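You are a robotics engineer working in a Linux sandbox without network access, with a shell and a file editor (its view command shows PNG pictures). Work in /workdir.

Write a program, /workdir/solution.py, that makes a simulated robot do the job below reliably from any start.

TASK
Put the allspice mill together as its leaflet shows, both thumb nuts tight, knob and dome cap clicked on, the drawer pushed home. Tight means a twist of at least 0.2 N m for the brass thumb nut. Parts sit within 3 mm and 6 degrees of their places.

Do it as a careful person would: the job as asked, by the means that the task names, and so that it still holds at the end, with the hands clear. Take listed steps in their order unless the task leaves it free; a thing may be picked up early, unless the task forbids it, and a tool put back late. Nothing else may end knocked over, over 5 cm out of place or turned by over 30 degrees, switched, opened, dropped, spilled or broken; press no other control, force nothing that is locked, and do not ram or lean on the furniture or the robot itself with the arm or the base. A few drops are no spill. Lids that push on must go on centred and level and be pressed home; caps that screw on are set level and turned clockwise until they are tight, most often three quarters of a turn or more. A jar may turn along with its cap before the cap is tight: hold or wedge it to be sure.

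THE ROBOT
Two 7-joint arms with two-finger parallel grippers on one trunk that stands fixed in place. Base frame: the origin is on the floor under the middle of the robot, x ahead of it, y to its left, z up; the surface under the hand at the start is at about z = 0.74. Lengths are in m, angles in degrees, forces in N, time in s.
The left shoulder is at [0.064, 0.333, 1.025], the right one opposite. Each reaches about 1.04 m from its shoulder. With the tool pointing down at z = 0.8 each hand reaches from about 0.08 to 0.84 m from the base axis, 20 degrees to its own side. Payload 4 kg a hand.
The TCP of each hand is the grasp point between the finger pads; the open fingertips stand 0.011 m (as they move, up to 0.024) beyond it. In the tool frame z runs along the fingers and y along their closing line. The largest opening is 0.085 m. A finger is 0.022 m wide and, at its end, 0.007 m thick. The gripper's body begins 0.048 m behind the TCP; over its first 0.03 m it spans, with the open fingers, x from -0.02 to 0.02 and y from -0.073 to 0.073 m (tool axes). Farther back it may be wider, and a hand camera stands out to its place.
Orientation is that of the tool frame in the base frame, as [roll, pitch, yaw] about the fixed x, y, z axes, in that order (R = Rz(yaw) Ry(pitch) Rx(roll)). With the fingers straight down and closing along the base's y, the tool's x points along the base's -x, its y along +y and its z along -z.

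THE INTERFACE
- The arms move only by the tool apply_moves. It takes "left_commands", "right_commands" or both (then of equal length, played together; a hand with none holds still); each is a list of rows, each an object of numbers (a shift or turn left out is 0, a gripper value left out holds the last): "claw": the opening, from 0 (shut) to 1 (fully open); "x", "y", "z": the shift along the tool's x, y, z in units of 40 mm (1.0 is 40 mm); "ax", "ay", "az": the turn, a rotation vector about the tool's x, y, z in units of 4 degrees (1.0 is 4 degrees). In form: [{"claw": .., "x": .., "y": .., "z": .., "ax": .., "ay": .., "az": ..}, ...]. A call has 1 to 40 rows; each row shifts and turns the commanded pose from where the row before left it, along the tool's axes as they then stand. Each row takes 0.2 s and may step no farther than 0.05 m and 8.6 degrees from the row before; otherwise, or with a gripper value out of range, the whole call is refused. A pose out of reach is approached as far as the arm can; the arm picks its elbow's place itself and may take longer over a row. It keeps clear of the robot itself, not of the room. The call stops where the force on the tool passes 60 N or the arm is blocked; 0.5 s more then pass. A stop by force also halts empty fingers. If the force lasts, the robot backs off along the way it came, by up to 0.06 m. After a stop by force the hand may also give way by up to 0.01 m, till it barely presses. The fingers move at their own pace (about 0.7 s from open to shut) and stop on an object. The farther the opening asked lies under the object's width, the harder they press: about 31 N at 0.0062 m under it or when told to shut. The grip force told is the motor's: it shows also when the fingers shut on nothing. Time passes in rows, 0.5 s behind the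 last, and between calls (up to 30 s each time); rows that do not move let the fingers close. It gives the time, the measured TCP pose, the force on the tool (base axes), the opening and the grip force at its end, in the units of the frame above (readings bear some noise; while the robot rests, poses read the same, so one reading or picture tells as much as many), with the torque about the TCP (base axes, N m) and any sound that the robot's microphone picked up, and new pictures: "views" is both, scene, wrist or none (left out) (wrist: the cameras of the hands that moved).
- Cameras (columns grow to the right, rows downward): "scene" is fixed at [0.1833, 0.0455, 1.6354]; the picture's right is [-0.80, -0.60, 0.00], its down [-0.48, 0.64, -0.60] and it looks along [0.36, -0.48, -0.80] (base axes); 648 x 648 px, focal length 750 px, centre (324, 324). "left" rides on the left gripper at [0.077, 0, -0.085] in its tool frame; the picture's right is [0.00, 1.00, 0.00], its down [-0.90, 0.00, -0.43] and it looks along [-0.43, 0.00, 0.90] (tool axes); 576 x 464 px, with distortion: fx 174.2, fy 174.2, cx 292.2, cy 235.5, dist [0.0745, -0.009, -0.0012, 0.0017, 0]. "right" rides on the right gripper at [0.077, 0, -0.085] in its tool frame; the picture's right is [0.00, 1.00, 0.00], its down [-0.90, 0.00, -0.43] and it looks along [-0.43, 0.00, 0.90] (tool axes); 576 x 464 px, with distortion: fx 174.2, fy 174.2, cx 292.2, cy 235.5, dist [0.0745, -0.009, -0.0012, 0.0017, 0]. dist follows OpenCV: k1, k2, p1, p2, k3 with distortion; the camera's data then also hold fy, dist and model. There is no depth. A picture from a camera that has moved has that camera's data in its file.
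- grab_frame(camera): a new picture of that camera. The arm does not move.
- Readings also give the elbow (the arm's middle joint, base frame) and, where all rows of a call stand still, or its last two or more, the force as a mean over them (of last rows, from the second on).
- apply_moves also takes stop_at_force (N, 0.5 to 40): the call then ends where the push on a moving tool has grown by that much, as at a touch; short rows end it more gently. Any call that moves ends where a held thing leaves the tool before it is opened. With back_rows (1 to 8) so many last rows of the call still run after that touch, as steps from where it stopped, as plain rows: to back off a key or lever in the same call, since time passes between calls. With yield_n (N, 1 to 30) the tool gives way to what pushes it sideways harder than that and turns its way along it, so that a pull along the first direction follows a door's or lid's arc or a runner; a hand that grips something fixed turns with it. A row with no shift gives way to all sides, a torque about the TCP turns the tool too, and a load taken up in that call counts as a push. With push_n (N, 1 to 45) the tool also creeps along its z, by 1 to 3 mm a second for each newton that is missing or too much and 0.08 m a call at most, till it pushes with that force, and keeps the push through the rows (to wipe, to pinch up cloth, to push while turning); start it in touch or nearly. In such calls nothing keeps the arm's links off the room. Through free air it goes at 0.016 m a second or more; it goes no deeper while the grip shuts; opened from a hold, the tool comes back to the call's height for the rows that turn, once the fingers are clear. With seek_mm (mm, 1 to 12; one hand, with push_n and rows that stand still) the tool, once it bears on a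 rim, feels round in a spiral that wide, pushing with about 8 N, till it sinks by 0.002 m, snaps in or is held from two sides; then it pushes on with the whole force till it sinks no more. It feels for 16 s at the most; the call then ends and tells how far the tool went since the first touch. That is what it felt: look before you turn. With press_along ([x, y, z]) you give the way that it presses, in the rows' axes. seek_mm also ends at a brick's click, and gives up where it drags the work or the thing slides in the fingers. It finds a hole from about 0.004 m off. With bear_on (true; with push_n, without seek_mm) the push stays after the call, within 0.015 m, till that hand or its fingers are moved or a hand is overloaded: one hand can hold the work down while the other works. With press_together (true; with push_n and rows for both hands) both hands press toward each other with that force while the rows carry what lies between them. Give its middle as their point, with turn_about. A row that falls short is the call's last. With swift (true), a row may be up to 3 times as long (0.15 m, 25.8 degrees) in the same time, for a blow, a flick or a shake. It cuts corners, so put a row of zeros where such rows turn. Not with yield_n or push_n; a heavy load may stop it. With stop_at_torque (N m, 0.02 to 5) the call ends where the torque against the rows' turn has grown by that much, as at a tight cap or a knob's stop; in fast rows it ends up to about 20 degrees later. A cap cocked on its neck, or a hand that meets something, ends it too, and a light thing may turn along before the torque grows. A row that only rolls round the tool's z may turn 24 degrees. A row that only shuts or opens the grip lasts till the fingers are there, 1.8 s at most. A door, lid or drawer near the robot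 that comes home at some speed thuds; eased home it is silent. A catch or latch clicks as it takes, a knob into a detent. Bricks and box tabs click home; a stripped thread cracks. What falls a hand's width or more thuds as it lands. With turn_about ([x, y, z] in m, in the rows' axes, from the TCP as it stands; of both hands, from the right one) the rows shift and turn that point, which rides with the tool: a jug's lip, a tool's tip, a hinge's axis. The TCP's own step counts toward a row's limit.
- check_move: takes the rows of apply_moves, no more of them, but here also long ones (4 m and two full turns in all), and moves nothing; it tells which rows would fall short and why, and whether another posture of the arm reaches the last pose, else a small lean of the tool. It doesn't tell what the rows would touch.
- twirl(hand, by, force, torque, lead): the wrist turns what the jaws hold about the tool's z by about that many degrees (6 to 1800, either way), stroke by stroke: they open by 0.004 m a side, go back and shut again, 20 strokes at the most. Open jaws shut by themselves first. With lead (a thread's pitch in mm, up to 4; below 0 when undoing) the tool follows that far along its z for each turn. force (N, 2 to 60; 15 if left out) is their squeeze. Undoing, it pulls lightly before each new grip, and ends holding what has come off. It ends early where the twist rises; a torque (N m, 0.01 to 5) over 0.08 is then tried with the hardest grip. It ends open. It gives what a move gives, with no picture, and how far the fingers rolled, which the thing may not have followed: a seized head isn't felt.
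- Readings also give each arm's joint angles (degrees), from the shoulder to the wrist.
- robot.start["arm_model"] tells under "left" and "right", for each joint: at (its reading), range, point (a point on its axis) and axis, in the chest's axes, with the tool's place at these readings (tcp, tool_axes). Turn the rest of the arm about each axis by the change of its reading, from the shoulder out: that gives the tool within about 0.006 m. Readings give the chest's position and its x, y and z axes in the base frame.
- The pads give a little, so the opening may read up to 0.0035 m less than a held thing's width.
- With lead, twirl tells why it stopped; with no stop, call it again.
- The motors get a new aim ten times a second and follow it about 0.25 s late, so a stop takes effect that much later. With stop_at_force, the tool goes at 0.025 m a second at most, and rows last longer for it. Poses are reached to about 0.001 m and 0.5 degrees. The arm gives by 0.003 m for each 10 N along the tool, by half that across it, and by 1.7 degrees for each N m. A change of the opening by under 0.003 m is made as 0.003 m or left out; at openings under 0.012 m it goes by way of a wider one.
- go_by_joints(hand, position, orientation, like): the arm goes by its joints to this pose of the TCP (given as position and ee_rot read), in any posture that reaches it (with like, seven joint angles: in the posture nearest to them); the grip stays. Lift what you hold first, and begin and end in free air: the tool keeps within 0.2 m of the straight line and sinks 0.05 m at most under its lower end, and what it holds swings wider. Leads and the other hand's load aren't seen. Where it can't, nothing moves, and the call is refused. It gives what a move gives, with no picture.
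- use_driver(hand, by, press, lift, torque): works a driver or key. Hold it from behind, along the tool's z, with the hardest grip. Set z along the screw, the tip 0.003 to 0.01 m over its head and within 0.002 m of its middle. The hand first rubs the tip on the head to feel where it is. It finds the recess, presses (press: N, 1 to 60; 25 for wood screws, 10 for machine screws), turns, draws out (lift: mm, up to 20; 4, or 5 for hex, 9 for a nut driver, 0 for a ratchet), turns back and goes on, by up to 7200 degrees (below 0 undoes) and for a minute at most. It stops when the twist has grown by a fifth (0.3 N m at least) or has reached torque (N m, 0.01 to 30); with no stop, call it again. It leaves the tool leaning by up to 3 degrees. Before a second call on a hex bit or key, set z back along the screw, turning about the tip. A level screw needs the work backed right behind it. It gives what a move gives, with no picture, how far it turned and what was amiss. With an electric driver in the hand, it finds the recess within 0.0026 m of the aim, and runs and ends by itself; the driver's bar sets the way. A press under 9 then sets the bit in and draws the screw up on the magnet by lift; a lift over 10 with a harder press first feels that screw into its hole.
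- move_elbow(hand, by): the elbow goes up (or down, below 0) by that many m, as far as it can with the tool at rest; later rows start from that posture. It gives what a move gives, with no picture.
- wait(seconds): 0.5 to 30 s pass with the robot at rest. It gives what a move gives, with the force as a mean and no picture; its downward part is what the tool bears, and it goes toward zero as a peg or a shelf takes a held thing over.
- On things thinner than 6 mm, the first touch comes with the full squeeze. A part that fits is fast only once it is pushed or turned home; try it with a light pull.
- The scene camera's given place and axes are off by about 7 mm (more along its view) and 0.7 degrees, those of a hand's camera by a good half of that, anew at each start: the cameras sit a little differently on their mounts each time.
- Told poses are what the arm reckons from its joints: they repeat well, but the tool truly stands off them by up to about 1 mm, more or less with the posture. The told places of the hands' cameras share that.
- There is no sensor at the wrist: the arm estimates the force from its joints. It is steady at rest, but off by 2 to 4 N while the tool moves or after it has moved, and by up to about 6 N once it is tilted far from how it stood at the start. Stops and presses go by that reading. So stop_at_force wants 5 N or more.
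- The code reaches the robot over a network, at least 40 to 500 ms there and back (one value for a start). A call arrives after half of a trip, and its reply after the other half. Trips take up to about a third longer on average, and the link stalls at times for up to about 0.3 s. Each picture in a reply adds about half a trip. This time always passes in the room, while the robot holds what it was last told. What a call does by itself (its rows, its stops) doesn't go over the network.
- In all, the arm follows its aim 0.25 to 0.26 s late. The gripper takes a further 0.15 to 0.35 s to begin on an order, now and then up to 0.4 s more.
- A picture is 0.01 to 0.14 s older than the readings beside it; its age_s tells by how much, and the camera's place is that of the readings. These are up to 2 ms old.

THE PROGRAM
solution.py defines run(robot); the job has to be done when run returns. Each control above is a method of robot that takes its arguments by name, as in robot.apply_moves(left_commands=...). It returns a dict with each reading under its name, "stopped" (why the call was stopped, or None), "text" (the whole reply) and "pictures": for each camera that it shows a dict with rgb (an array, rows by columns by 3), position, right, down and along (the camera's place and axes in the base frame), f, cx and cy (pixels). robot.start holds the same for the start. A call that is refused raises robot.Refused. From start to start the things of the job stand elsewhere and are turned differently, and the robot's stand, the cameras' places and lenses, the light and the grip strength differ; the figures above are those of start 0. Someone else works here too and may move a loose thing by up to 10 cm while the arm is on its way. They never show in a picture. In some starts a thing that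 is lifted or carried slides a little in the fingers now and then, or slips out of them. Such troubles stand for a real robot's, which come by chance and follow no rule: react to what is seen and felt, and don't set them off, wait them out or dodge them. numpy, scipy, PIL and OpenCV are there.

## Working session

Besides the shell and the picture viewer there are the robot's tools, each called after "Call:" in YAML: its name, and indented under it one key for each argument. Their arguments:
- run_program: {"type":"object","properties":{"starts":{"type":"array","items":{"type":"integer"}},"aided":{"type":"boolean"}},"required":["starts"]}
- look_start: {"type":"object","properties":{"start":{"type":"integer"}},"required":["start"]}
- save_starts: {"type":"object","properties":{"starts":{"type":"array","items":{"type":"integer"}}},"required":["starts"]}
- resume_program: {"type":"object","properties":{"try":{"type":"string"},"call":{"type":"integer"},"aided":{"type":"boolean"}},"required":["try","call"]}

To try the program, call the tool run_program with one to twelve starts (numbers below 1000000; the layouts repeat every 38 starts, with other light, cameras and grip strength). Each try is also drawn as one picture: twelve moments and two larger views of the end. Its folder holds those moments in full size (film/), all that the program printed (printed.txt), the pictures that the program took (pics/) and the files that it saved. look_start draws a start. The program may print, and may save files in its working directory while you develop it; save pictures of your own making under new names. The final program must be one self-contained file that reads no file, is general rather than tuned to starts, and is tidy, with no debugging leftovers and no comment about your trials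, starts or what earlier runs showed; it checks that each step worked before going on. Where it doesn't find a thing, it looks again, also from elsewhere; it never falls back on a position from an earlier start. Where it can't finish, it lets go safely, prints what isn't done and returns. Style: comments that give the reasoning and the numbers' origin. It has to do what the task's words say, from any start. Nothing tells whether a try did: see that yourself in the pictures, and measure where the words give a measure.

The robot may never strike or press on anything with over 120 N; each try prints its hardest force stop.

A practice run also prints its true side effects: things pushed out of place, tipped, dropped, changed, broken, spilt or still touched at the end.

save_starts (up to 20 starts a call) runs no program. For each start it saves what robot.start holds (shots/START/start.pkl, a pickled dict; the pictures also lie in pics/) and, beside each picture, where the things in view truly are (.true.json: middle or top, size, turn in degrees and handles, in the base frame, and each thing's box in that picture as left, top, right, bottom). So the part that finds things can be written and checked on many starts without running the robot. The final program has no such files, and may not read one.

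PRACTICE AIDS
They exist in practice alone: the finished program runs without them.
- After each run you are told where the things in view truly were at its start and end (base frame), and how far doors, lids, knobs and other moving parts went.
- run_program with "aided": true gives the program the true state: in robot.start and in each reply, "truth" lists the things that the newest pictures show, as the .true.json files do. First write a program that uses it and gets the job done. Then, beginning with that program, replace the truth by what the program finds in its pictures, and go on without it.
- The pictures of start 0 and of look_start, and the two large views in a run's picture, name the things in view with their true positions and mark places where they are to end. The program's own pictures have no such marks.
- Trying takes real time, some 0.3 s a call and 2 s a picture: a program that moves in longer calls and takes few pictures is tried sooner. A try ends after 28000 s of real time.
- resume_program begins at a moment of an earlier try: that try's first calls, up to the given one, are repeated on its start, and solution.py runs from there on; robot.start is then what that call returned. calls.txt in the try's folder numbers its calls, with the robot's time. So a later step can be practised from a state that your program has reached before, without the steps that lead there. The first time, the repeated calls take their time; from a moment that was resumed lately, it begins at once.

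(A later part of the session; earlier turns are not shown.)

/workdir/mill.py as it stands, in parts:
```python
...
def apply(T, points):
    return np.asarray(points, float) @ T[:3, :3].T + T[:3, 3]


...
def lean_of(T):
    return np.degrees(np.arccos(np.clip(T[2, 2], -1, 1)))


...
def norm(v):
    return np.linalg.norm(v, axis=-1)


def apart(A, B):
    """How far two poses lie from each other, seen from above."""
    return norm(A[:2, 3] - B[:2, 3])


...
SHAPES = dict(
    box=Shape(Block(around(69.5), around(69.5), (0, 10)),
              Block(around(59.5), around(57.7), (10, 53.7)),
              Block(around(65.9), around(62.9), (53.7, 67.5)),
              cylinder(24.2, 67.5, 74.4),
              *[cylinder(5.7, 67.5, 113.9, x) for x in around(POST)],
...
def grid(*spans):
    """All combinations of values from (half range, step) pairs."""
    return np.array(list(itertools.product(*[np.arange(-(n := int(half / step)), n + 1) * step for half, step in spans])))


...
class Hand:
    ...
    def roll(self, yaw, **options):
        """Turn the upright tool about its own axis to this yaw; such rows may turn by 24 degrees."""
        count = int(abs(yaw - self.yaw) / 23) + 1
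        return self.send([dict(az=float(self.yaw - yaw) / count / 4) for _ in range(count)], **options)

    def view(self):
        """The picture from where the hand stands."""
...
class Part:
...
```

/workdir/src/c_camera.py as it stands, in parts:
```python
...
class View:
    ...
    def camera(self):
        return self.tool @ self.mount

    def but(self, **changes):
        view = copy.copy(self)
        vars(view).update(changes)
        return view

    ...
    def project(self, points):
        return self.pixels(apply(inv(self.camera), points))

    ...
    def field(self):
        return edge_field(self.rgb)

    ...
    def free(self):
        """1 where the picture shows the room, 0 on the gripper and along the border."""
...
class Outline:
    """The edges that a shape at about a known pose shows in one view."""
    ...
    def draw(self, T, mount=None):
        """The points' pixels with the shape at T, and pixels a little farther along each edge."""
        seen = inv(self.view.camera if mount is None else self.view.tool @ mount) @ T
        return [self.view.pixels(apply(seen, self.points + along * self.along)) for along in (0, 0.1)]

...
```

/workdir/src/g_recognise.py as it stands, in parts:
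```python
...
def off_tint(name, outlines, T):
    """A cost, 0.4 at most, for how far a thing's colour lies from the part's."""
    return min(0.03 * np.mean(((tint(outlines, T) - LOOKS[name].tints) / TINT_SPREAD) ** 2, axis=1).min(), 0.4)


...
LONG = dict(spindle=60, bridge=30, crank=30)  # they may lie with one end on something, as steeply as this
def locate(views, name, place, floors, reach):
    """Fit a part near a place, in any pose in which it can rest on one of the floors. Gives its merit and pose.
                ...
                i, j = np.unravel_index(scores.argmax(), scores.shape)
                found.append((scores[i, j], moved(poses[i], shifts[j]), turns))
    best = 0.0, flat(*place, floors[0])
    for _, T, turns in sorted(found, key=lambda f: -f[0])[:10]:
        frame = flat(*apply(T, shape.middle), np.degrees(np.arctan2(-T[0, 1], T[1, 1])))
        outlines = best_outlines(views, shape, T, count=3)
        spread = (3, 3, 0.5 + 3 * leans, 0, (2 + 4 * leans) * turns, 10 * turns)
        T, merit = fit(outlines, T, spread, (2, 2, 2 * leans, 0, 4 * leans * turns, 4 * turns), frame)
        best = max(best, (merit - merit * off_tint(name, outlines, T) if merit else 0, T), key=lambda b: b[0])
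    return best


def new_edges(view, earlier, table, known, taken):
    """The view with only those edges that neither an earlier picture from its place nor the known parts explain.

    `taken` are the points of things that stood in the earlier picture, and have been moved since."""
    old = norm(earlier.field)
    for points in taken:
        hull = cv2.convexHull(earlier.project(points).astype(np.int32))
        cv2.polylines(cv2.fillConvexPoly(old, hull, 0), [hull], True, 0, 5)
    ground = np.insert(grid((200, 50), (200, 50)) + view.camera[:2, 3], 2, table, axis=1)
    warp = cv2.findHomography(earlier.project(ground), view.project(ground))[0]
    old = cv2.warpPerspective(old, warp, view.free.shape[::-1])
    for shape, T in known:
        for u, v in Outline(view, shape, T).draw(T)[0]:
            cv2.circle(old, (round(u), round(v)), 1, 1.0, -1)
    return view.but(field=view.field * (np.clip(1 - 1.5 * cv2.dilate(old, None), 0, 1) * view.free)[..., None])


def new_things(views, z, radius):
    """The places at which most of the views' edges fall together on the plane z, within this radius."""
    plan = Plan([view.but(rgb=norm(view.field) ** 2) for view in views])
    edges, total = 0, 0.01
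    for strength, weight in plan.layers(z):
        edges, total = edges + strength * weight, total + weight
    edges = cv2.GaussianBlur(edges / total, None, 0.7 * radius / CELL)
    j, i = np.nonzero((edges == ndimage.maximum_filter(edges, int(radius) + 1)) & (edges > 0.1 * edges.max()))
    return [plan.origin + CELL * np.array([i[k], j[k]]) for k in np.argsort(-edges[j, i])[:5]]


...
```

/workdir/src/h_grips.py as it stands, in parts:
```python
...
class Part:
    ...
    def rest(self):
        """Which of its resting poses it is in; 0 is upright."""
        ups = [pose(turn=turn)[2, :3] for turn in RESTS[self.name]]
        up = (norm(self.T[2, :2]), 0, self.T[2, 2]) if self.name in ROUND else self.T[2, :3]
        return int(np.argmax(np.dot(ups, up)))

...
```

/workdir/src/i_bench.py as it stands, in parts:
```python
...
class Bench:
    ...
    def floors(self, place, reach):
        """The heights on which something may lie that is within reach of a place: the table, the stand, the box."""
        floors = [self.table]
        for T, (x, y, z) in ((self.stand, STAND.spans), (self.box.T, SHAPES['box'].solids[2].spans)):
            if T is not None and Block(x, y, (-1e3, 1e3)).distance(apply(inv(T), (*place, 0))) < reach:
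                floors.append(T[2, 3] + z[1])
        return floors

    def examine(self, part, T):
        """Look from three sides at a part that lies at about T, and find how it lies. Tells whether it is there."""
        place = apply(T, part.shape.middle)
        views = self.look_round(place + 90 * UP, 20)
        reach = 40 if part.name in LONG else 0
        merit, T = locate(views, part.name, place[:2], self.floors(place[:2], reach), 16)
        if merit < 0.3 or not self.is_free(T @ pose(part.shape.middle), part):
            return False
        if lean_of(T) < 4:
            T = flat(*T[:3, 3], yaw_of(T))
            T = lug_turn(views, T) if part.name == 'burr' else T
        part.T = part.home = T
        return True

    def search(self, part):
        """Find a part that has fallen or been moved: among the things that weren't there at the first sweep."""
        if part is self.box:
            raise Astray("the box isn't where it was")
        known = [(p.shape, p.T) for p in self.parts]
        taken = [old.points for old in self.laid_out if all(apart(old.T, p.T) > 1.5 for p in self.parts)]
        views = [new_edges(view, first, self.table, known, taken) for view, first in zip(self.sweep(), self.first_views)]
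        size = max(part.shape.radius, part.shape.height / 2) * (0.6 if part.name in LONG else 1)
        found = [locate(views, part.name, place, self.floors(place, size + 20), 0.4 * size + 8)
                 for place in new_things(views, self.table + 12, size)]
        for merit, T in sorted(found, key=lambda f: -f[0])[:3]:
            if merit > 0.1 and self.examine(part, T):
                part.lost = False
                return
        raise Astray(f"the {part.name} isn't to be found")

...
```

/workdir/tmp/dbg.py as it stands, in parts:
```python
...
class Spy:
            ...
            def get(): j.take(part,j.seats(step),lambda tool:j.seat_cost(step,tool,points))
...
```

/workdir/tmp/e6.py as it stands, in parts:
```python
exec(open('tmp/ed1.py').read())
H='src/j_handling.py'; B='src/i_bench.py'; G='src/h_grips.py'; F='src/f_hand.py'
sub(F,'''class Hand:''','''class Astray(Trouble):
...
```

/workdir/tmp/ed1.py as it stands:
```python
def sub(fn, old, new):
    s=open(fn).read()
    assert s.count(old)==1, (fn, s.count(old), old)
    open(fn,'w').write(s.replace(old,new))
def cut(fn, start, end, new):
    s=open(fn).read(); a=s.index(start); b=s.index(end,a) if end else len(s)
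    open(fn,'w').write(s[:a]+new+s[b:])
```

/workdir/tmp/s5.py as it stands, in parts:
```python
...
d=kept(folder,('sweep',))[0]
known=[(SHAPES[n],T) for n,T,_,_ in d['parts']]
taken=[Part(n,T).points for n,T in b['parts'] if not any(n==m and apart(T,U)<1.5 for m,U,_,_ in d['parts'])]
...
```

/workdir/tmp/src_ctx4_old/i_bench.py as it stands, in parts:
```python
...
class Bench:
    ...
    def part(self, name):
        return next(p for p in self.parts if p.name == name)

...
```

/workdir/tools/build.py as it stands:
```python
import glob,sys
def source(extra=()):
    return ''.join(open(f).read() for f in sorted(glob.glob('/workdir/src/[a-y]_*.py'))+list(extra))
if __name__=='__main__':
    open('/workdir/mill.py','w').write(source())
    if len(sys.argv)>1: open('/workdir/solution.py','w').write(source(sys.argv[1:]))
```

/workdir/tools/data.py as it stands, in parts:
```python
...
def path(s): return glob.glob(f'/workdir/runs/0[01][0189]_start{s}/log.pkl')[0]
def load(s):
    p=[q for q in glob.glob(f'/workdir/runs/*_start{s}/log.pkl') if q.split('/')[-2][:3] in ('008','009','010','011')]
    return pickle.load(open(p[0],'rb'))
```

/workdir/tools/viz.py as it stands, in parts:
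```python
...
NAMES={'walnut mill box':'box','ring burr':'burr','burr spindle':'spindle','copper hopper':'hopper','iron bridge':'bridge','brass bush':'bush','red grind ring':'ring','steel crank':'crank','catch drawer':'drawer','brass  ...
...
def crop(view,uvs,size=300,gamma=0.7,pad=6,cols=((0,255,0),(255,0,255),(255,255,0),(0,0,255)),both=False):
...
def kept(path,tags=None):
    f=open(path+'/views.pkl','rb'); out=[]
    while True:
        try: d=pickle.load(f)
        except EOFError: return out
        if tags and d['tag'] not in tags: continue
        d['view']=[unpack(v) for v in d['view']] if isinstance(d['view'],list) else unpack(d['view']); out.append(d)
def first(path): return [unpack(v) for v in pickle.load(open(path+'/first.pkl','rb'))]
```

View /workdir/tmp/m.png

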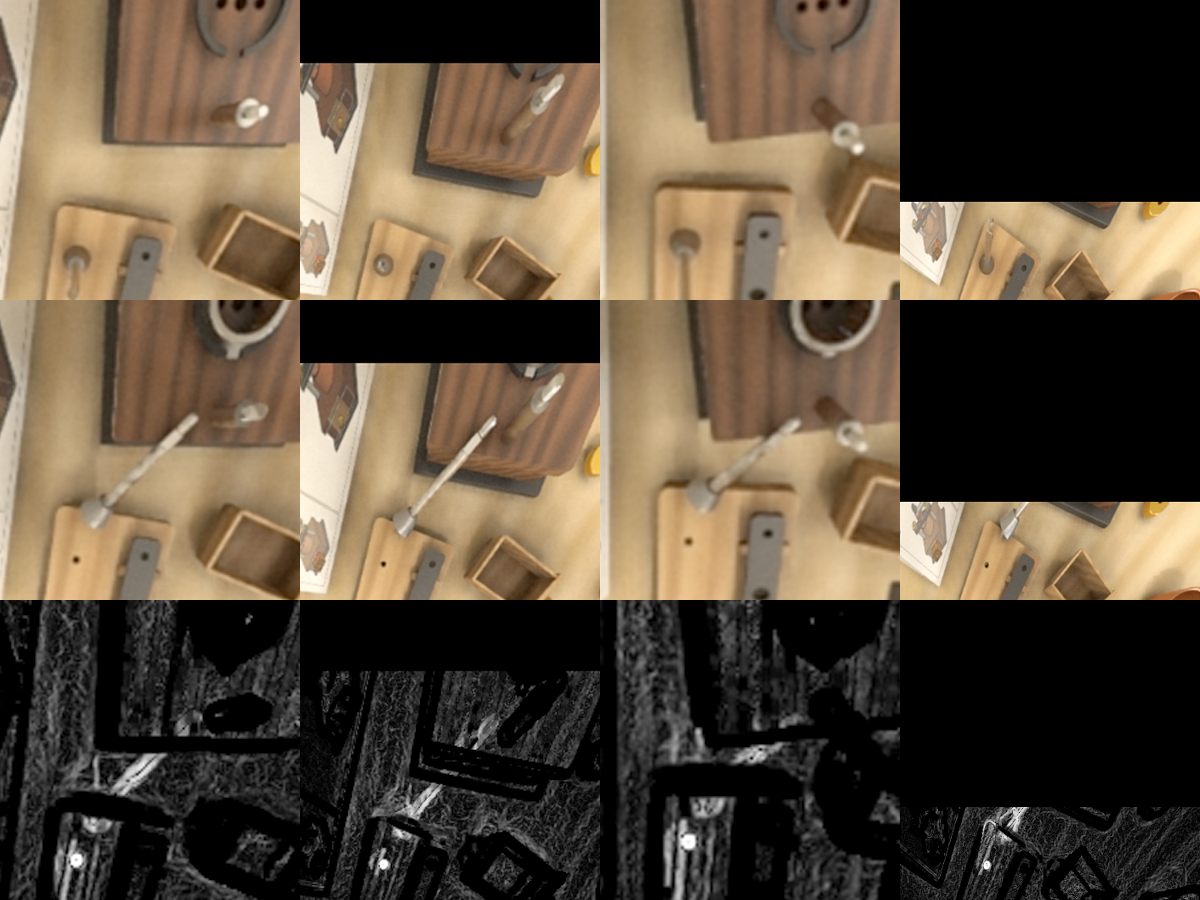

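```bash
cd /workdir; export OMP_NUM_THREADS=1 OPENBLAS_NUM_THREADS=1; python3 - <<'E'
exec(open('tmp/ed1.py').read())
cut('src/g_recognise.py','def new_edges','def new_things','''def new_edges(view, earlier, table, known, taken):
    """The view with only those edges that neither an earlier picture from its place nor the known parts explain.

    `taken` are the points of things that stood in the earlier picture, and have been moved since."""
    old = earlier.field.copy()
    for points in taken:
        cv2.fillConvexPoly(old, cv2.convexHull(earlier.project(points).astype(np.int32)), 0)
    ground = np.insert(grid((200, 50), (200, 50)) + view.camera[:2, 3], 2, table, axis=1)
    warp = cv2.findHomography(earlier.project(ground), view.project(ground))[0]
    old = cv2.warpPerspective(old, warp, view.free.shape[::-1])
    # An old edge explains one that lies within a pixel of it and runs the same way.
    way = view.field / (norm(view.field) + 1e-3)[..., None]
    explained = np.max([np.sum(way * np.roll(old, shift, (0, 1)), axis=2) for shift in grid((1, 1), (1, 1))], axis=0)
    for shape, T in known:
        for u, v in Outline(view, shape, T).draw(T)[0]:
            cv2.circle(explained, (round(u), round(v)), 2, 1.0, -1)
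    return view.but(field=view.field * (np.clip(1 - 1.5 * explained, 0, 1) * view.free)[..., None])


''')
E
python3 tools/build.py
cat > tmp/s6.py <<'E'
import sys; sys.path.insert(0,'tools')
from viz import *
import time
def news(folder,d,fv,b):
    moved_=lambda n,T,L: not any(n==m[0] and apart(T,m[1])<1.5 for m in L)
    known=[(SHAPES[n],T) for n,T,_,_ in d['parts'] if moved_(n,T,b['parts'])]
    taken=[Part(n,T).points for n,T in b['parts'] if moved_(n,T,d['parts'])]
    return [new_edges(v,f,d['table'],known,taken) for v,f in zip(d['view'],fv)]
def test(folder,picks,show=False):
    fv=first(folder); b=pickle.load(open(folder+'/bench.pkl','rb')); K=kept(folder,('sweep',))
    for k,name in picks:
        d=K[k]; t=time.process_time(); views=news(folder,d,fv,b)
        shape=SHAPES[name]; size=max(shape.radius,shape.height/2)*(0.6 if name in LONG else 1)
        tr=[np.array(t['centre'])*1000 for t in d['truth'] if NAMES.get(t['name'])==name]
        out=[]
        for place in new_things(views,d['table']+12,size):
            m,T=locate(views,name,place,[d['table'],d['table']+16],0.4*size+8)
            out.append('%.2f(%.0f>%.0f)'%(m,min(norm(place-c[:2]) for c in tr),min(norm(apply(T,shape.middle)[:2]-c[:2]) for c in tr)))
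        print(folder,k,name,out,'%.1f'%(time.process_time()-t))
        if show:
            c=tr[0]; order=sorted(range(16),key=lambda i:norm(views[i].camera[:3,3]-c))[:4]
            cv2.imwrite('tmp/m.png',np.hstack([crop(views[i].but(rgb=np.uint8(np.dstack([norm(views[i].field)*255]*3))),[views[i].project(c+grid((80,80),(80,80),(0,1)))],300,pad=0,cols=()) for i in order]))
if __name__=='__main__':
    test('runs/023_start2',[(1,'nut'),(0,'spindle')],True)
    test('runs/023_start56',[(0,'bush')]); test('runs/023_start1',list(enumerate('nut cap knob ring bush hopper'.split())))
E
python3 tmp/s6.py
```

```text
runs/023_start2 1 nut ['0.27(1>0)', '0.30(204>203)', '0.17(242>241)', '0.08(292>293)', '0.02(443>450)'] 3.3
runs/023_start2 0 spindle ['0.34(30>2)', '0.04(506>493)', '0.06(583>571)', '0.04(128>134)', '0.05(295>280)'] 16.0
runs/023_start56 0 bush ['0.31(5>2)', '0.15(59>50)', '0.15(113>115)', '0.21(146>148)', '0.09(256>267)'] 4.8
runs/023_start1 0 nut ['0.37(3>4)'] 1.8
runs/023_start1 1 cap ['0.34(2>1)', '0.14(81>77)', '0.09(519>519)'] 2.3
runs/023_start1 2 knob ['0.62(5>1)', '0.19(230>223)', '0.14(113>118)'] 2.5
runs/023_start1 3 ring ['0.38(1>0)', '0.14(268>277)', '0.06(93>96)'] 2.9
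runs/023_start1 4 bush ['0.39(2>1)', '0.17(285>284)', '0.07(335>339)', '0.18(538>531)', '0.09(272>269)'] 3.3
runs/023_start1 5 hopper ['0.70(7>0)', '0.06(328>340)', '0.07(581>569)'] 3.9
```

View /workdir/tmp/m.png

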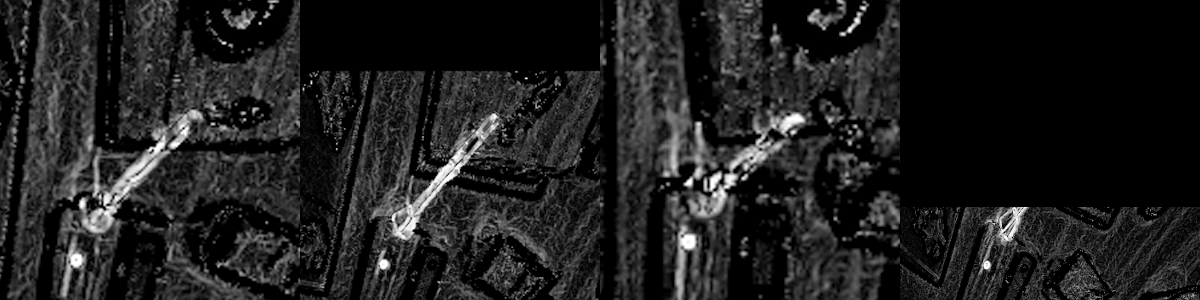

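```bash
cd /workdir; export OMP_NUM_THREADS=1 OPENBLAS_NUM_THREADS=1; python3 - <<'E'
exec(open('tmp/ed1.py').read())
f='src/g_recognise.py'
sub(f,"""        cv2.fillConvexPoly(old, cv2.convexHull(earlier.project(points).astype(np.int32)), 0)
""","""        hull = cv2.convexHull(earlier.project(points).astype(np.int32))
        cv2.polylines(cv2.fillConvexPoly(old, hull, 0), [hull], True, 0, 4)
""")
sub(f,"""        best = max(best, (merit - merit * off_tint(name, outlines, T) if merit else 0, T), key=lambda b: b[0])
""","""        sunk = max(floors[0] - 1.5 - apply(T, shape.points)[:, 2].min(), 0)  # into the table, which cannot be
        if merit:
            best = max(best, (merit * (1 - off_tint(name, outlines, T)) - sunk / 20, T), key=lambda b: b[0])
""")
sub('src/h_grips.py','''        """Which of its resting poses it is in; 0 is upright."""
''','''        """Which of its resting poses it is in; 0 is upright."""
        if self.name == 'spindle':  # it only stands in a hole
            return int(lean_of(self.T) > 4)
''')
sub('src/i_bench.py',"self.floors(place, size + 20), 0.4 * size + 8)","self.floors(place, size + 20), size / 2 + 8)")
sub('src/i_bench.py',"reach = 40 if part.name in LONG else 0","reach = 60 if part.name in LONG else 0")
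sub('tmp/s6.py',"known=[(SHAPES[n],T) for n,T,_,_ in d['parts'] if moved_(n,T,b['parts'])]","known=[(SHAPES[n],T) for n,T,_,_ in d['parts']]")
sub('tmp/s6.py',"0.4*size+8","size/2+8")
sub('tmp/s6.py',"[(1,'nut'),(0,'spindle')]","[(1,'nut'),(0,'spindle'),(2,'crank')]")
E
python3 tools/build.py tmp/dbg.py; python3 tmp/s6.py; timeout 400 python3 tmp/mock.py 700; tail -3 /tmp/mock/log.txt | cut -c1-200
```

```text
runs/023_start2 1 nut ['0.78(1>0)', '0.30(204>203)', '0.19(242>248)', '0.08(293>272)'] 4.6
runs/023_start2 0 spindle ['0.29(33>1)', '0.04(506>481)', '0.06(583>571)', '0.04(295>272)', '0.06(433>447)'] 14.6
runs/023_start2 2 crank ['0.57(11>1)', '0.14(206>214)', '0.31(323>322)', '0.05(541>559)', '0.06(601>568)'] 99.2
runs/023_start56 0 bush ['0.33(3>2)', '0.15(114>115)', '0.16(59>67)', '0.21(146>144)', '0.09(256>269)'] 4.9
runs/023_start1 0 nut ['0.38(1>0)'] 2.4
runs/023_start1 1 cap ['0.62(1>1)', '0.14(81>77)', '0.08(519>515)'] 2.5
runs/023_start1 2 knob ['0.58(5>1)', '0.19(230>223)', '0.14(113>118)'] 2.8
runs/023_start1 3 ring ['0.85(1>0)', '0.15(268>275)', '0.06(93>96)'] 3.3
runs/023_start1 4 bush ['0.69(2>1)', '0.20(285>285)', '0.08(335>338)', '0.18(538>531)'] 3.3
runs/023_start1 5 hopper ['0.71(5>0)', '0.07(328>336)', '0.07(581>569)'] 4.6
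^^^^^^^^^^^^^^^^^^^^^^
  File "/workdir/solution.py", line 2052, in g
    if (rep.get('clock') or 0)>_LIMIT[0]: raise TimeUp()
                                          ^^^^^^^^^^^^^^
solution.TimeUp

maxrss MB 279.9765625
                                          ^^^^^^^^^^^^^^
solution.TimeUp
698 end cpu 71
```

Call:
run_program:
  starts: [2,3,4,5,6,7,8,56,64,69,78,86]
  aided: true

```text
start 2: the program ran to its end; ended at 696 s after 231 calls; force stops 0; side effects: none; picture: runs/024_start2/film.png
truly, at the start (base frame, m): walnut mill box middle [0.652, -0.369, 0.806], turned -82.0 degrees; ring burr middle [0.549, -0.578, 0.75], turned 7.0 degrees; burr spindle middle [0.715, -0.2, 0.804], turned -90.0 degrees; copper hopper middle [0.412, -0.267, 0.763], turned -159.0 degrees; iron bridge middle [0.66, -0.165, 0.767], turned -90.0 degrees; brass bush middle [0.601, -0.09, 0.75], turned 34.0 degrees; red grind ring middle [0.404, -0.556, 0.747], turned 167.0 degrees; steel crank middle [0.659, -0.562, 0.749], turned 41.0 degrees; catch drawer middle [0.554, -0.228, 0.76], turned -103.0 degrees; brass thumb nut middle [0.471, -0.472, 0.747], turned 173.0 degrees; brass thumb nut middle [0.53, -0.353, 0.747], turned 172.0 degrees; black dome cap middle [0.595, -0.713, 0.749], turned -154.0 degrees; walnut crank knob middle [0.539, -0.517, 0.754], turned 43.0 degrees; header sign middle [0.701, 0.015, 0.83], turned -90.0 degrees; rack upright middle [0.627, -0.013, 0.782], turned -90.0 degrees; rack upright middle [0.627, 0.043, 0.782], turned -90.0 degrees
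truly, at the end (base frame, m): walnut mill box middle [0.652, -0.369, 0.806], turned -82.0 degrees; ring burr middle [0.652, -0.369, 0.818], turned -81.0 degrees; burr spindle middle [0.652, -0.369, 0.856], turned -75.0 degrees; copper hopper middle [0.412, -0.267, 0.763], turned -159.0 degrees; iron bridge middle [0.66, -0.165, 0.767], turned -90.0 degrees; brass bush middle [0.601, -0.09, 0.75], turned 34.0 degrees; red grind ring middle [0.404, -0.556, 0.747], turned 167.0 degrees; steel crank middle [0.659, -0.564, 0.749], turned 36.0 degrees; catch drawer middle [0.56, -0.228, 0.76], turned -105.0 degrees; brass thumb nut middle [0.471, -0.472, 0.747], turned 173.0 degrees; brass thumb nut middle [0.53, -0.353, 0.747], turned 177.0 degrees; black dome cap middle [0.6, -0.715, 0.749], turned -157.0 degrees; walnut crank knob middle [0.539, -0.517, 0.754], turned 43.0 degrees; spindle stand middle [0.687, -0.165, 0.751], turned -90.0 degrees; cork stopper middle [0.482, -0.049, 0.752], turned -90.0 degrees; rack upright middle [0.627, -0.013, 0.782], turned -90.0 degrees
ok spindle; ok nut; ok crank; ok cap; ok drawer;

start 3: the program ran to its end; ended at 479 s after 195 calls; force stops 0; side effects: none; picture: runs/024_start3/film.png
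truly, at the start (base frame, m): walnut mill box middle [0.567, -0.407, 0.806], turned 116.0 degrees; ring burr middle [0.714, -0.557, 0.75], turned 94.0 degrees; burr spindle middle [0.708, -0.188, 0.804], turned -92.0 degrees; copper hopper middle [0.552, -0.147, 0.763], turned -169.0 degrees; iron bridge middle [0.654, -0.152, 0.767], turned -92.0 degrees; brass bush middle [0.595, -0.27, 0.75], turned 155.0 degrees; red grind ring middle [0.655, -0.64, 0.747], turned 13.0 degrees; steel crank middle [0.448, -0.642, 0.749], turned -26.0 degrees; catch drawer middle [0.515, -0.225, 0.76], turned -90.0 degrees; brass thumb nut middle [0.403, -0.279, 0.747], turned -113.0 degrees; brass thumb nut middle [0.567, -0.6, 0.747], turned -89.0 degrees; black dome cap middle [0.701, -0.403, 0.749], turned 41.0 degrees; walnut crank knob middle [0.438, -0.425, 0.754], turned -61.0 degrees; cork stopper middle [0.482, -0.049, 0.752], turned -90.0 degrees; cork stopper middle [0.482, 0.013, 0.752], turned -90.0 degrees; cork stopper middle [0.482, 0.075, 0.752], turned -90.0 degrees
truly, at the end (base frame, m): walnut mill box middle [0.567, -0.407, 0.806], turned 116.0 degrees; ring burr middle [0.683, -0.527, 0.75], turned 105.0 degrees; burr spindle middle [0.708, -0.188, 0.804], turned -92.0 degrees; copper hopper middle [0.552, -0.147, 0.763], turned -169.0 degrees; iron bridge middle [0.654, -0.152, 0.767], turned -92.0 degrees; brass bush middle [0.595, -0.269, 0.75], turned 165.0 degrees; red grind ring middle [0.659, -0.646, 0.747], turned 10.0 degrees; steel crank middle [0.448, -0.642, 0.749], turned -26.0 degrees; catch drawer middle [0.515, -0.225, 0.76], turned -90.0 degrees; brass thumb nut middle [0.403, -0.277, 0.747], turned -121.0 degrees; brass thumb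 nut middle [0.567, -0.6, 0.747], turned -89.0 degrees; black dome cap middle [0.701, -0.403, 0.749], turned 41.0 degrees; walnut crank knob middle [0.439, -0.425, 0.754], turned -62.0 degrees; cork stopper middle [0.482, -0.049, 0.752], turned -90.0 degrees; cork stopper middle [0.482, 0.013, 0.752], turned -90.0 degrees; spindle stand middle [0.681, -0.152, 0.751], turned -92.0 degrees
ok burr; ok bush; ok ring; ok knob; ok nut;

start 4: the program ran to its end; ended at 193 s after 71 calls; force stops 0; side effects: none; picture: runs/024_start4/film.png
truly, at the start (base frame, m): walnut mill box middle [0.714, -0.393, 0.806], turned -91.0 degrees; ring burr middle [0.65, -0.62, 0.75], turned -22.0 degrees; burr spindle middle [0.759, -0.241, 0.804], turned -93.0 degrees; copper hopper middle [0.583, -0.174, 0.763], turned -83.0 degrees; iron bridge middle [0.706, -0.203, 0.767], turned -93.0 degrees; brass bush middle [0.601, -0.408, 0.75], turned 27.0 degrees; red grind ring middle [0.473, -0.437, 0.747], turned 20.0 degrees; steel crank middle [0.725, -0.581, 0.749], turned 117.0 degrees; catch drawer middle [0.555, -0.313, 0.76], turned -4.0 degrees; brass thumb nut middle [0.701, -0.7, 0.747], turned 100.0 degrees; brass thumb nut middle [0.6, -0.55, 0.747], turned 1.0 degrees; black dome cap middle [0.555, -0.702, 0.749], turned 136.0 degrees; walnut crank knob middle [0.528, -0.531, 0.754], turned 62.0 degrees; cork stopper middle [0.532, -0.037, 0.752], turned -90.0 degrees; cork stopper middle [0.532, -0.099, 0.752], turned -90.0 degrees; cork stopper middle [0.532, 0.025, 0.752], turned -90.0 degrees
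truly, at the end (base frame, m): walnut mill box middle [0.714, -0.393, 0.806], turned -91.0 degrees; ring burr middle [0.65, -0.62, 0.75], turned -22.0 degrees; burr spindle middle [0.759, -0.241, 0.804], turned -93.0 degrees; copper hopper middle [0.583, -0.174, 0.763], turned -83.0 degrees; iron bridge middle [0.706, -0.203, 0.767], turned -93.0 degrees; brass bush middle [0.601, -0.408, 0.75], turned 27.0 degrees; red grind ring middle [0.473, -0.437, 0.747], turned 20.0 degrees; steel crank middle [0.725, -0.581, 0.749], turned 117.0 degrees; catch drawer middle [0.555, -0.313, 0.76], turned -4.0 degrees; brass thumb nut middle [0.701, -0.7, 0.747], turned 100.0 degrees; brass thumb nut middle [0.6, -0.55, 0.747], turned 1.0 degrees; black dome cap middle [0.555, -0.702, 0.749], turned 136.0 degrees; walnut crank knob middle [0.528, -0.531, 0.754], turned 62.0 degrees; red grinder crank middle [0.141, -0.675, 0.754], turned 90.0 degrees; square column middle [0.162, -0.777, 0.78], turned -180.0 degrees; lemongrass stalk middle [0.547, 0.349, 0.787], turned -90.0 degrees
^^^^^^^^^^^^^^^^^^^^^^^^^^^^
  File "solution.py", line 1180, in travel
    raise Trouble(f'the arm stopped on its way ({hand.stopped})')
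<run_path>.Trouble: the arm stopped on its way (out of reach)

start 5: the program ran to its end; ended at 563 s after 200 calls; force stops 0; side effects: none; picture: runs/024_start5/film.png
truly, at the start (base frame, m): walnut mill box middle [0.696, -0.347, 0.806], turned -91.0 degrees; ring burr middle [0.569, -0.513, 0.75], turned 89.0 degrees; burr spindle middle [0.757, -0.203, 0.804], turned -85.0 degrees; copper hopper middle [0.56, -0.161, 0.763], turned -57.0 degrees; iron bridge middle [0.699, -0.173, 0.767], turned -85.0 degrees; brass bush middle [0.814, -0.048, 0.75], turned 54.0 degrees; red grind ring middle [0.617, -0.661, 0.747], turned 118.0 degrees; steel crank middle [0.568, -0.393, 0.749], turned -56.0 degrees; catch drawer middle [0.415, -0.373, 0.76], turned 17.0 degrees; brass thumb nut middle [0.381, -0.515, 0.747], turned -109.0 degrees; brass thumb nut middle [0.735, -0.646, 0.747], turned 177.0 degrees; black dome cap middle [0.542, -0.313, 0.749], turned -168.0 degrees; walnut crank knob middle [0.737, -0.508, 0.754], turned -61.0 degrees; cork stopper middle [0.532, -0.049, 0.752], turned -90.0 degrees; cork stopper middle [0.532, 0.013, 0.752], turned -90.0 degrees; cork stopper middle [0.532, 0.075, 0.752], turned -90.0 degrees
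truly, at the end (base frame, m): walnut mill box middle [0.696, -0.347, 0.806], turned -91.0 degrees; ring burr middle [0.524, -0.483, 0.75], turned 92.0 degrees; burr spindle middle [0.757, -0.203, 0.804], turned -85.0 degrees; copper hopper middle [0.56, -0.161, 0.763], turned -57.0 degrees; iron bridge middle [0.699, -0.173, 0.767], turned -85.0 degrees; brass bush middle [0.814, -0.048, 0.75], turned 54.0 degrees; red grind ring middle [0.617, -0.661, 0.747], turned 118.0 degrees; steel crank middle [0.475, -0.595, 0.785], turned 25.0 degrees; catch drawer middle [0.415, -0.373, 0.76], turned 17.0 degrees; brass thumb nut middle [0.381, -0.515, 0.747], turned -109.0 degrees; brass thumb nut middle [0.713, -0.517, 0.747], turned 174.0 degrees; black dome cap middle [0.542, -0.359, 0.749], turned 179.0 degrees; walnut crank knob middle [0.737, -0.508, 0.754], turned -62.0 degrees; spindle stand middle [0.726, -0.171, 0.751], turned -85.0 degrees; cork stopper middle [0.532, -0.049, 0.752], turned -90.0 degrees; mill leaflet middle [0.914, -0.336, 0.873], turned -90.0 degrees
FAILED crank; FAILED drawer; FAILED nut; FAILED burr; FAILED cap;

start 6: the program ran to its end; ended at 578 s after 207 calls; force stops 0; side effects: none; picture: runs/024_start6/film.png
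truly, at the start (base frame, m): walnut mill box middle [0.656, -0.297, 0.806], turned -87.0 degrees; ring burr middle [0.35, -0.459, 0.75], turned -25.0 degrees; burr spindle middle [0.696, -0.158, 0.804], turned -85.0 degrees; copper hopper middle [0.505, -0.196, 0.763], turned -169.0 degrees; iron bridge middle [0.638, -0.127, 0.767], turned -85.0 degrees; brass bush middle [0.625, -0.409, 0.75], turned 126.0 degrees; red grind ring middle [0.577, -0.445, 0.747], turned -93.0 degrees; steel crank middle [0.559, -0.642, 0.749], turned -78.0 degrees; catch drawer middle [0.396, -0.146, 0.76], turned -94.0 degrees; brass thumb nut middle [0.419, -0.32, 0.747], turned -107.0 degrees; brass thumb nut middle [0.554, -0.514, 0.747], turned -162.0 degrees; black dome cap middle [0.493, -0.449, 0.749], turned 45.0 degrees; walnut crank knob middle [0.483, -0.365, 0.754], turned 69.0 degrees; cork stopper middle [0.482, 0.001, 0.752], turned -90.0 degrees; cork stopper middle [0.482, 0.063, 0.752], turned -90.0 degrees; cork stopper middle [0.482, 0.125, 0.752], turned -90.0 degrees
truly, at the end (base frame, m): walnut mill box middle [0.656, -0.297, 0.806], turned -87.0 degrees; ring burr middle [0.656, -0.297, 0.818], turned -85.0 degrees; burr spindle middle [0.657, -0.297, 0.856], turned -83.0 degrees; copper hopper middle [0.504, -0.194, 0.763], turned -168.0 degrees; iron bridge middle [0.636, -0.128, 0.767], turned -83.0 degrees; brass bush middle [0.625, -0.409, 0.75], turned 126.0 degrees; red grind ring middle [0.577, -0.444, 0.747], turned -94.0 degrees; steel crank middle [0.568, -0.619, 0.749], turned -79.0 degrees; catch drawer middle [0.396, -0.146, 0.76], turned -94.0 degrees; brass thumb nut middle [0.419, -0.32, 0.747], turned -107.0 degrees; brass thumb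 nut middle [0.554, -0.514, 0.747], turned -162.0 degrees; black dome cap middle [0.493, -0.449, 0.749], turned 45.0 degrees; walnut crank knob middle [0.483, -0.365, 0.754], turned 69.0 degrees; mill leaflet middle [0.851, -0.294, 0.873], turned -92.0 degrees; spindle stand middle [0.665, -0.125, 0.751], turned -86.0 degrees; rack upright middle [0.627, 0.037, 0.782], turned -90.0 degrees
ok ring; ok bridge; ok hopper; ok crank; ok spindle;

start 7: the program ran to its end; ended at 821 s after 258 calls; force stops 0; side effects: none; picture: runs/024_start7/film.png
truly, at the start (base frame, m): walnut mill box middle [0.66, -0.439, 0.806], turned -85.0 degrees; ring burr middle [0.467, -0.686, 0.75], turned 82.0 degrees; burr spindle middle [0.635, -0.234, 0.804], turned -84.0 degrees; copper hopper middle [0.486, -0.257, 0.763], turned 45.0 degrees; iron bridge middle [0.577, -0.205, 0.767], turned -84.0 degrees; brass bush middle [0.692, -0.14, 0.75], turned 36.0 degrees; red grind ring middle [0.33, -0.455, 0.747], turned -107.0 degrees; steel crank middle [0.463, -0.609, 0.749], turned 164.0 degrees; catch drawer middle [0.494, -0.397, 0.76], turned -145.0 degrees; brass thumb nut middle [0.594, -0.559, 0.747], turned -86.0 degrees; brass thumb nut middle [0.654, -0.725, 0.747], turned 116.0 degrees; black dome cap middle [0.618, -0.664, 0.749], turned -180.0 degrees; walnut crank knob middle [0.402, -0.324, 0.754], turned -161.0 degrees; cork stopper middle [0.482, -0.099, 0.752], turned -90.0 degrees; cork stopper middle [0.482, -0.037, 0.752], turned -90.0 degrees; price sign middle [0.56, -0.035, 0.763], turned -90.0 degrees
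truly, at the end (base frame, m): walnut mill box middle [0.66, -0.439, 0.806], turned -85.0 degrees; ring burr middle [0.659, -0.439, 0.818], turned 96.0 degrees; burr spindle middle [0.49, -0.522, 0.748], turned -106.0 degrees; copper hopper middle [0.486, -0.257, 0.763], turned 45.0 degrees; iron bridge middle [0.577, -0.205, 0.767], turned -84.0 degrees; brass bush middle [0.692, -0.14, 0.75], turned 36.0 degrees; red grind ring middle [0.33, -0.455, 0.747], turned -107.0 degrees; steel crank middle [0.497, -0.586, 0.749], turned -178.0 degrees; catch drawer middle [0.506, -0.412, 0.76], turned -127.0 degrees; brass thumb nut middle [0.596, -0.56, 0.747], turned -98.0 degrees; brass thumb nut middle [0.654, -0.725, 0.747], turned 116.0 degrees; black dome cap middle [0.633, -0.59, 0.749], turned -172.0 degrees; walnut crank knob middle [0.402, -0.324, 0.754], turned -161.0 degrees; spindle stand middle [0.604, -0.202, 0.751], turned -84.0 degrees; cork stopper middle [0.482, -0.099, 0.752], turned -90.0 degrees; mill leaflet middle [0.871, -0.475, 0.873], turned -91.0 degrees
FAILED spindle; ok nut; ok crank; ok cap; ok drawer;

start 8: the program ran to its end; ended at 760 s after 317 calls; force stops 0; side effects: none; picture: runs/024_start8/film.png
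truly, at the start (base frame, m): walnut mill box middle [0.656, -0.444, 0.806], turned 82.0 degrees; ring burr middle [0.435, -0.669, 0.75], turned 60.0 degrees; burr spindle middle [0.712, -0.304, 0.804], turned -90.0 degrees; copper hopper middle [0.555, -0.226, 0.763], turned 151.0 degrees; iron bridge middle [0.657, -0.269, 0.767], turned -90.0 degrees; brass bush middle [0.483, -0.289, 0.75], turned 168.0 degrees; red grind ring middle [0.426, -0.765, 0.747], turned 12.0 degrees; steel crank middle [0.671, -0.639, 0.749], turned -159.0 degrees; catch drawer middle [0.372, -0.414, 0.76], turned 38.0 degrees; brass thumb nut middle [0.483, -0.481, 0.747], turned -135.0 degrees; brass thumb nut middle [0.57, -0.578, 0.747], turned -179.0 degrees; black dome cap middle [0.487, -0.548, 0.749], turned -83.0 degrees; walnut crank knob middle [0.653, -0.788, 0.754], turned 171.0 degrees; header sign middle [0.701, -0.085, 0.83], turned -90.0 degrees; rack upright middle [0.627, -0.057, 0.782], turned -90.0 degrees; rack upright middle [0.627, -0.113, 0.782], turned -90.0 degrees
truly, at the end (base frame, m): walnut mill box middle [0.562, -0.425, 0.806], turned 81.0 degrees; ring burr middle [0.562, -0.425, 0.818], turned 80.0 degrees; burr spindle middle [0.562, -0.425, 0.856], turned -101.0 degrees; copper hopper middle [0.563, -0.425, 0.831], turned 157.0 degrees; iron bridge middle [0.562, -0.426, 0.858], turned -99.0 degrees; brass bush middle [0.562, -0.425, 0.864], turned 174.0 degrees; red grind ring middle [0.562, -0.425, 0.881], turned 44.0 degrees; steel crank middle [0.568, -0.389, 0.898], turned 80.0 degrees; catch drawer middle [0.592, -0.43, 0.772], turned 81.0 degrees; brass thumb nut middle [0.554, -0.476, 0.869], turned -164.0 degrees; brass thumb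 nut middle [0.571, -0.374, 0.869], turned 151.0 degrees; black dome cap middle [0.562, -0.424, 0.913], turned -78.0 degrees; walnut crank knob middle [0.575, -0.353, 0.906], turned 178.0 degrees; lemongrass stalk middle [0.497, 0.299, 0.787], turned -90.0 degrees; cork stopper middle [0.482, -0.149, 0.752], turned -90.0 degrees; cork stopper middle [0.482, -0.087, 0.752], turned -90.0 degrees
DONE 756.0

start 56: the program ran to its end; ended at 397 s after 138 calls; force stops 0; side effects: none; picture: runs/024_start56/film.png
truly, at the start (base frame, m): walnut mill box middle [0.624, -0.414, 0.806], turned 122.0 degrees; ring burr middle [0.398, -0.447, 0.75], turned -136.0 degrees; burr spindle middle [0.715, -0.25, 0.804], turned -90.0 degrees; copper hopper middle [0.789, -0.1, 0.763], turned 20.0 degrees; iron bridge middle [0.66, -0.215, 0.767], turned -90.0 degrees; brass bush middle [0.607, -0.139, 0.75], turned -175.0 degrees; red grind ring middle [0.616, -0.55, 0.747], turned -53.0 degrees; steel crank middle [0.495, -0.757, 0.749], turned -169.0 degrees; catch drawer middle [0.452, -0.306, 0.76], turned 124.0 degrees; brass thumb nut middle [0.677, -0.658, 0.747], turned -79.0 degrees; brass thumb nut middle [0.762, -0.715, 0.747], turned -74.0 degrees; black dome cap middle [0.67, -0.56, 0.749], turned -109.0 degrees; walnut crank knob middle [0.463, -0.486, 0.754], turned -26.0 degrees; header sign middle [0.701, -0.035, 0.83], turned -90.0 degrees; rack upright middle [0.627, -0.063, 0.782], turned -90.0 degrees; rack upright middle [0.627, -0.007, 0.782], turned -90.0 degrees
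truly, at the end (base frame, m): walnut mill box middle [0.57, -0.448, 0.806], turned 123.0 degrees; ring burr middle [0.446, -0.466, 0.75], turned -126.0 degrees; burr spindle middle [0.715, -0.25, 0.804], turned -90.0 degrees; copper hopper middle [0.789, -0.1, 0.763], turned 20.0 degrees; iron bridge middle [0.66, -0.215, 0.767], turned -90.0 degrees; brass bush middle [0.607, -0.139, 0.75], turned -175.0 degrees; red grind ring middle [0.616, -0.55, 0.747], turned -53.0 degrees; steel crank middle [0.495, -0.757, 0.749], turned -169.0 degrees; catch drawer middle [0.452, -0.306, 0.76], turned 124.0 degrees; brass thumb nut middle [0.677, -0.658, 0.747], turned -79.0 degrees; brass thumb nut middle [0.762, -0.715, 0.747], turned -74.0 degrees; black dome cap middle [0.67, -0.56, 0.749], turned -109.0 degrees; walnut crank knob middle [0.47, -0.492, 0.754], turned -42.0 degrees; spindle stand middle [0.687, -0.215, 0.751], turned -90.0 degrees; lemongrass stalk middle [0.497, 0.349, 0.787], turned -90.0 degrees; cork stopper middle [0.482, -0.099, 0.752], turned -90.0 degrees
.grip.width)
           ~~~~~~~~~~^^^^^^^^^^^^^^^^^^^^^^^^^^
  File "solution.py", line 1406, in grasp
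    raise Trouble(f"the {part.name} wasn't gripped")
<run_path>.Trouble: the burr wasn't gripped

start 64: the program ran to its end; ended at 792 s after 322 calls; force stops 0; side effects: card board was pushed out of place; picture: runs/024_start64/film.png
truly, at the start (base frame, m): walnut mill box middle [0.647, -0.385, 0.806], turned -87.0 degrees; ring burr middle [0.511, -0.626, 0.75], turned -37.0 degrees; burr spindle middle [0.661, -0.226, 0.804], turned -87.0 degrees; copper hopper middle [0.478, -0.11, 0.763], turned 175.0 degrees; iron bridge middle [0.604, -0.194, 0.767], turned -87.0 degrees; brass bush middle [0.802, -0.05, 0.75], turned -100.0 degrees; red grind ring middle [0.577, -0.716, 0.747], turned 2.0 degrees; steel crank middle [0.509, -0.368, 0.749], turned -130.0 degrees; catch drawer middle [0.47, -0.225, 0.76], turned 63.0 degrees; brass thumb nut middle [0.382, -0.526, 0.747], turned -80.0 degrees; brass thumb nut middle [0.387, -0.399, 0.747], turned -12.0 degrees; black dome cap middle [0.436, -0.372, 0.749], turned -87.0 degrees; walnut crank knob middle [0.642, -0.599, 0.754], turned 82.0 degrees; header sign middle [0.701, 0.015, 0.83], turned -90.0 degrees; rack upright middle [0.627, -0.013, 0.782], turned -90.0 degrees; rack upright middle [0.627, 0.043, 0.782], turned -90.0 degrees
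truly, at the end (base frame, m): walnut mill box middle [0.647, -0.385, 0.806], turned -87.0 degrees; ring burr middle [0.647, -0.386, 0.818], turned -86.0 degrees; burr spindle middle [0.647, -0.386, 0.856], turned -89.0 degrees; copper hopper middle [0.647, -0.386, 0.831], turned 179.0 degrees; iron bridge middle [0.647, -0.385, 0.858], turned -87.0 degrees; brass bush middle [0.647, -0.385, 0.864], turned -94.0 degrees; red grind ring middle [0.647, -0.385, 0.881], turned 19.0 degrees; steel crank middle [0.648, -0.422, 0.898], turned -88.0 degrees; catch drawer middle [0.617, -0.387, 0.772], turned -87.0 degrees; brass thumb nut middle [0.644, -0.334, 0.869], turned -85.0 degrees; brass thumb nut middle [0.65, -0.437, 0.869], turned -32.0 degrees; black dome cap middle [0.647, -0.386, 0.913], turned -83.0 degrees; walnut crank knob middle [0.649, -0.459, 0.906], turned 87.0 degrees; lemongrass stalk middle [0.497, 0.399, 0.787], turned -90.0 degrees; top rail middle [0.497, 0.225, 0.746], turned -88.0 degrees; spindle stand middle [0.631, -0.192, 0.751], turned -87.0 degrees
DONE 789.1

start 69: the program ran to its end; ended at 886 s after 343 calls; force stops 0; side effects: none; picture: runs/024_start69/film.png
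truly, at the start (base frame, m): walnut mill box middle [0.749, -0.691, 0.806], turned 19.0 degrees; ring burr middle [0.452, -0.233, 0.75], turned 140.0 degrees; burr spindle middle [0.672, -0.273, 0.804], turned -94.0 degrees; copper hopper middle [0.448, -0.146, 0.763], turned -31.0 degrees; iron bridge middle [0.62, -0.234, 0.767], turned -94.0 degrees; brass bush middle [0.654, -0.084, 0.75], turned -122.0 degrees; red grind ring middle [0.605, -0.485, 0.747], turned -150.0 degrees; steel crank middle [0.517, -0.567, 0.749], turned 149.0 degrees; catch drawer middle [0.646, -0.401, 0.76], turned -95.0 degrees; brass thumb nut middle [0.554, -0.404, 0.747], turned -87.0 degrees; brass thumb nut middle [0.677, -0.564, 0.747], turned 94.0 degrees; black dome cap middle [0.557, -0.218, 0.749], turned -84.0 degrees; walnut crank knob middle [0.509, -0.461, 0.754], turned -79.0 degrees; cork stopper middle [0.482, -0.049, 0.752], turned -90.0 degrees; cork stopper middle [0.482, 0.013, 0.752], turned -90.0 degrees; cork stopper middle [0.482, 0.075, 0.752], turned -90.0 degrees
truly, at the end (base frame, m): walnut mill box middle [0.553, -0.705, 0.806], turned 2.0 degrees; ring burr middle [0.553, -0.705, 0.818], turned -177.0 degrees; copper hopper middle [0.553, -0.705, 0.831], turned -81.0 degrees; iron bridge middle [0.552, -0.705, 0.858], turned 2.0 degrees; brass bush middle [0.553, -0.705, 0.864], turned -124.0 degrees; red grind ring middle [0.553, -0.705, 0.881], turned -150.0 degrees; steel crank middle [0.589, -0.704, 0.898], turned 2.0 degrees; catch drawer middle [0.554, -0.735, 0.772], turned 2.0 degrees; brass thumb nut middle [0.501, -0.707, 0.869], turned -113.0 degrees; brass thumb nut middle [0.605, -0.703, 0.869], turned 67.0 degrees; black dome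 cap middle [0.554, -0.705, 0.913], turned -69.0 degrees; walnut crank knob middle [0.626, -0.703, 0.906], turned -91.0 degrees; lemongrass stalk middle [0.497, 0.399, 0.787], turned -90.0 degrees; top rail middle [0.497, 0.225, 0.746], turned -88.0 degrees; spindle stand middle [0.647, -0.236, 0.751], turned -94.0 degrees; cork stopper middle [0.482, -0.049, 0.752], turned -90.0 degrees
DONE 881.2

start 78: the program ran to its end; ended at 811 s after 337 calls; force stops 0; side effects: none; picture: runs/024_start78/film.png
truly, at the start (base frame, m): walnut mill box middle [0.652, -0.37, 0.806], turned -82.0 degrees; ring burr middle [0.549, -0.579, 0.75], turned 7.0 degrees; burr spindle middle [0.715, -0.2, 0.804], turned -90.0 degrees; copper hopper middle [0.412, -0.267, 0.763], turned -159.0 degrees; iron bridge middle [0.66, -0.165, 0.767], turned -90.0 degrees; brass bush middle [0.601, -0.09, 0.75], turned 34.0 degrees; red grind ring middle [0.404, -0.556, 0.747], turned 167.0 degrees; steel crank middle [0.659, -0.562, 0.749], turned 41.0 degrees; catch drawer middle [0.554, -0.229, 0.76], turned -103.0 degrees; brass thumb nut middle [0.471, -0.472, 0.747], turned 172.0 degrees; brass thumb nut middle [0.53, -0.353, 0.747], turned 172.0 degrees; black dome cap middle [0.595, -0.713, 0.749], turned -154.0 degrees; walnut crank knob middle [0.539, -0.518, 0.754], turned 43.0 degrees; cork stopper middle [0.482, 0.013, 0.752], turned -90.0 degrees; cork stopper middle [0.482, -0.049, 0.752], turned -90.0 degrees; cork stopper middle [0.482, 0.075, 0.752], turned -90.0 degrees
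truly, at the end (base frame, m): walnut mill box middle [0.652, -0.37, 0.806], turned -82.0 degrees; ring burr middle [0.652, -0.369, 0.818], turned -83.0 degrees; burr spindle middle [0.652, -0.37, 0.856], turned -83.0 degrees; copper hopper middle [0.652, -0.37, 0.831], turned -166.0 degrees; iron bridge middle [0.652, -0.369, 0.858], turned -82.0 degrees; brass bush middle [0.652, -0.37, 0.864], turned 34.0 degrees; red grind ring middle [0.652, -0.37, 0.881], turned -171.0 degrees; steel crank middle [0.657, -0.406, 0.898], turned -81.0 degrees; catch drawer middle [0.622, -0.374, 0.772], turned -82.0 degrees; brass thumb nut middle [0.644, -0.318, 0.869], turned 157.0 degrees; brass thumb nut middle [0.659, -0.421, 0.869], turned 157.0 degrees; black dome cap middle [0.652, -0.371, 0.913], turned -132.0 degrees; walnut crank knob middle [0.663, -0.443, 0.906], turned 52.0 degrees; lemongrass stalk middle [0.497, 0.399, 0.787], turned -90.0 degrees; top rail middle [0.497, 0.225, 0.746], turned -88.0 degrees; cork stopper middle [0.482, -0.049, 0.752], turned -90.0 degrees
DONE 807.1

start 86: the program ran to its end; ended at 719 s after 287 calls; force stops 0; side effects: none; picture: runs/024_start86/film.png
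truly, at the start (base frame, m): walnut mill box middle [0.639, -0.355, 0.806], turned -84.0 degrees; ring burr middle [0.573, -0.583, 0.75], turned 0.0 degrees; burr spindle middle [0.707, -0.219, 0.804], turned -92.0 degrees; copper hopper middle [0.853, -0.092, 0.763], turned 72.0 degrees; iron bridge middle [0.654, -0.182, 0.767], turned -92.0 degrees; brass bush middle [0.551, -0.147, 0.75], turned -150.0 degrees; red grind ring middle [0.441, -0.481, 0.747], turned 148.0 degrees; steel crank middle [0.501, -0.688, 0.749], turned -129.0 degrees; catch drawer middle [0.457, -0.319, 0.76], turned 82.0 degrees; brass thumb nut middle [0.551, -0.514, 0.747], turned 179.0 degrees; brass thumb nut middle [0.518, -0.46, 0.747], turned -124.0 degrees; black dome cap middle [0.694, -0.544, 0.749], turned 13.0 degrees; walnut crank knob middle [0.596, -0.468, 0.754], turned -147.0 degrees; cork stopper middle [0.482, -0.049, 0.752], turned -90.0 degrees; cork stopper middle [0.482, 0.013, 0.752], turned -90.0 degrees; price sign middle [0.56, 0.015, 0.763], turned -90.0 degrees
truly, at the end (base frame, m): walnut mill box middle [0.639, -0.355, 0.806], turned -84.0 degrees; ring burr middle [0.639, -0.355, 0.818], turned -85.0 degrees; burr spindle middle [0.639, -0.356, 0.856], turned -84.0 degrees; copper hopper middle [0.639, -0.354, 0.831], turned 32.0 degrees; iron bridge middle [0.638, -0.355, 0.858], turned -84.0 degrees; brass bush middle [0.639, -0.355, 0.864], turned -146.0 degrees; red grind ring middle [0.639, -0.355, 0.881], turned 153.0 degrees; steel crank middle [0.643, -0.392, 0.898], turned -84.0 degrees; catch drawer middle [0.609, -0.358, 0.772], turned -84.0 degrees; brass thumb nut middle [0.634, -0.303, 0.869], turned 157.0 degrees; brass thumb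 nut middle [0.644, -0.407, 0.869], turned -146.0 degrees; black dome cap middle [0.639, -0.356, 0.913], turned 16.0 degrees; walnut crank knob middle [0.647, -0.428, 0.906], turned -143.0 degrees; lemongrass stalk middle [0.497, 0.399, 0.787], turned -90.0 degrees; top rail middle [0.497, 0.225, 0.746], turned -88.0 degrees; cork stopper middle [0.482, -0.049, 0.752], turned -90.0 degrees
DONE 716.4
```

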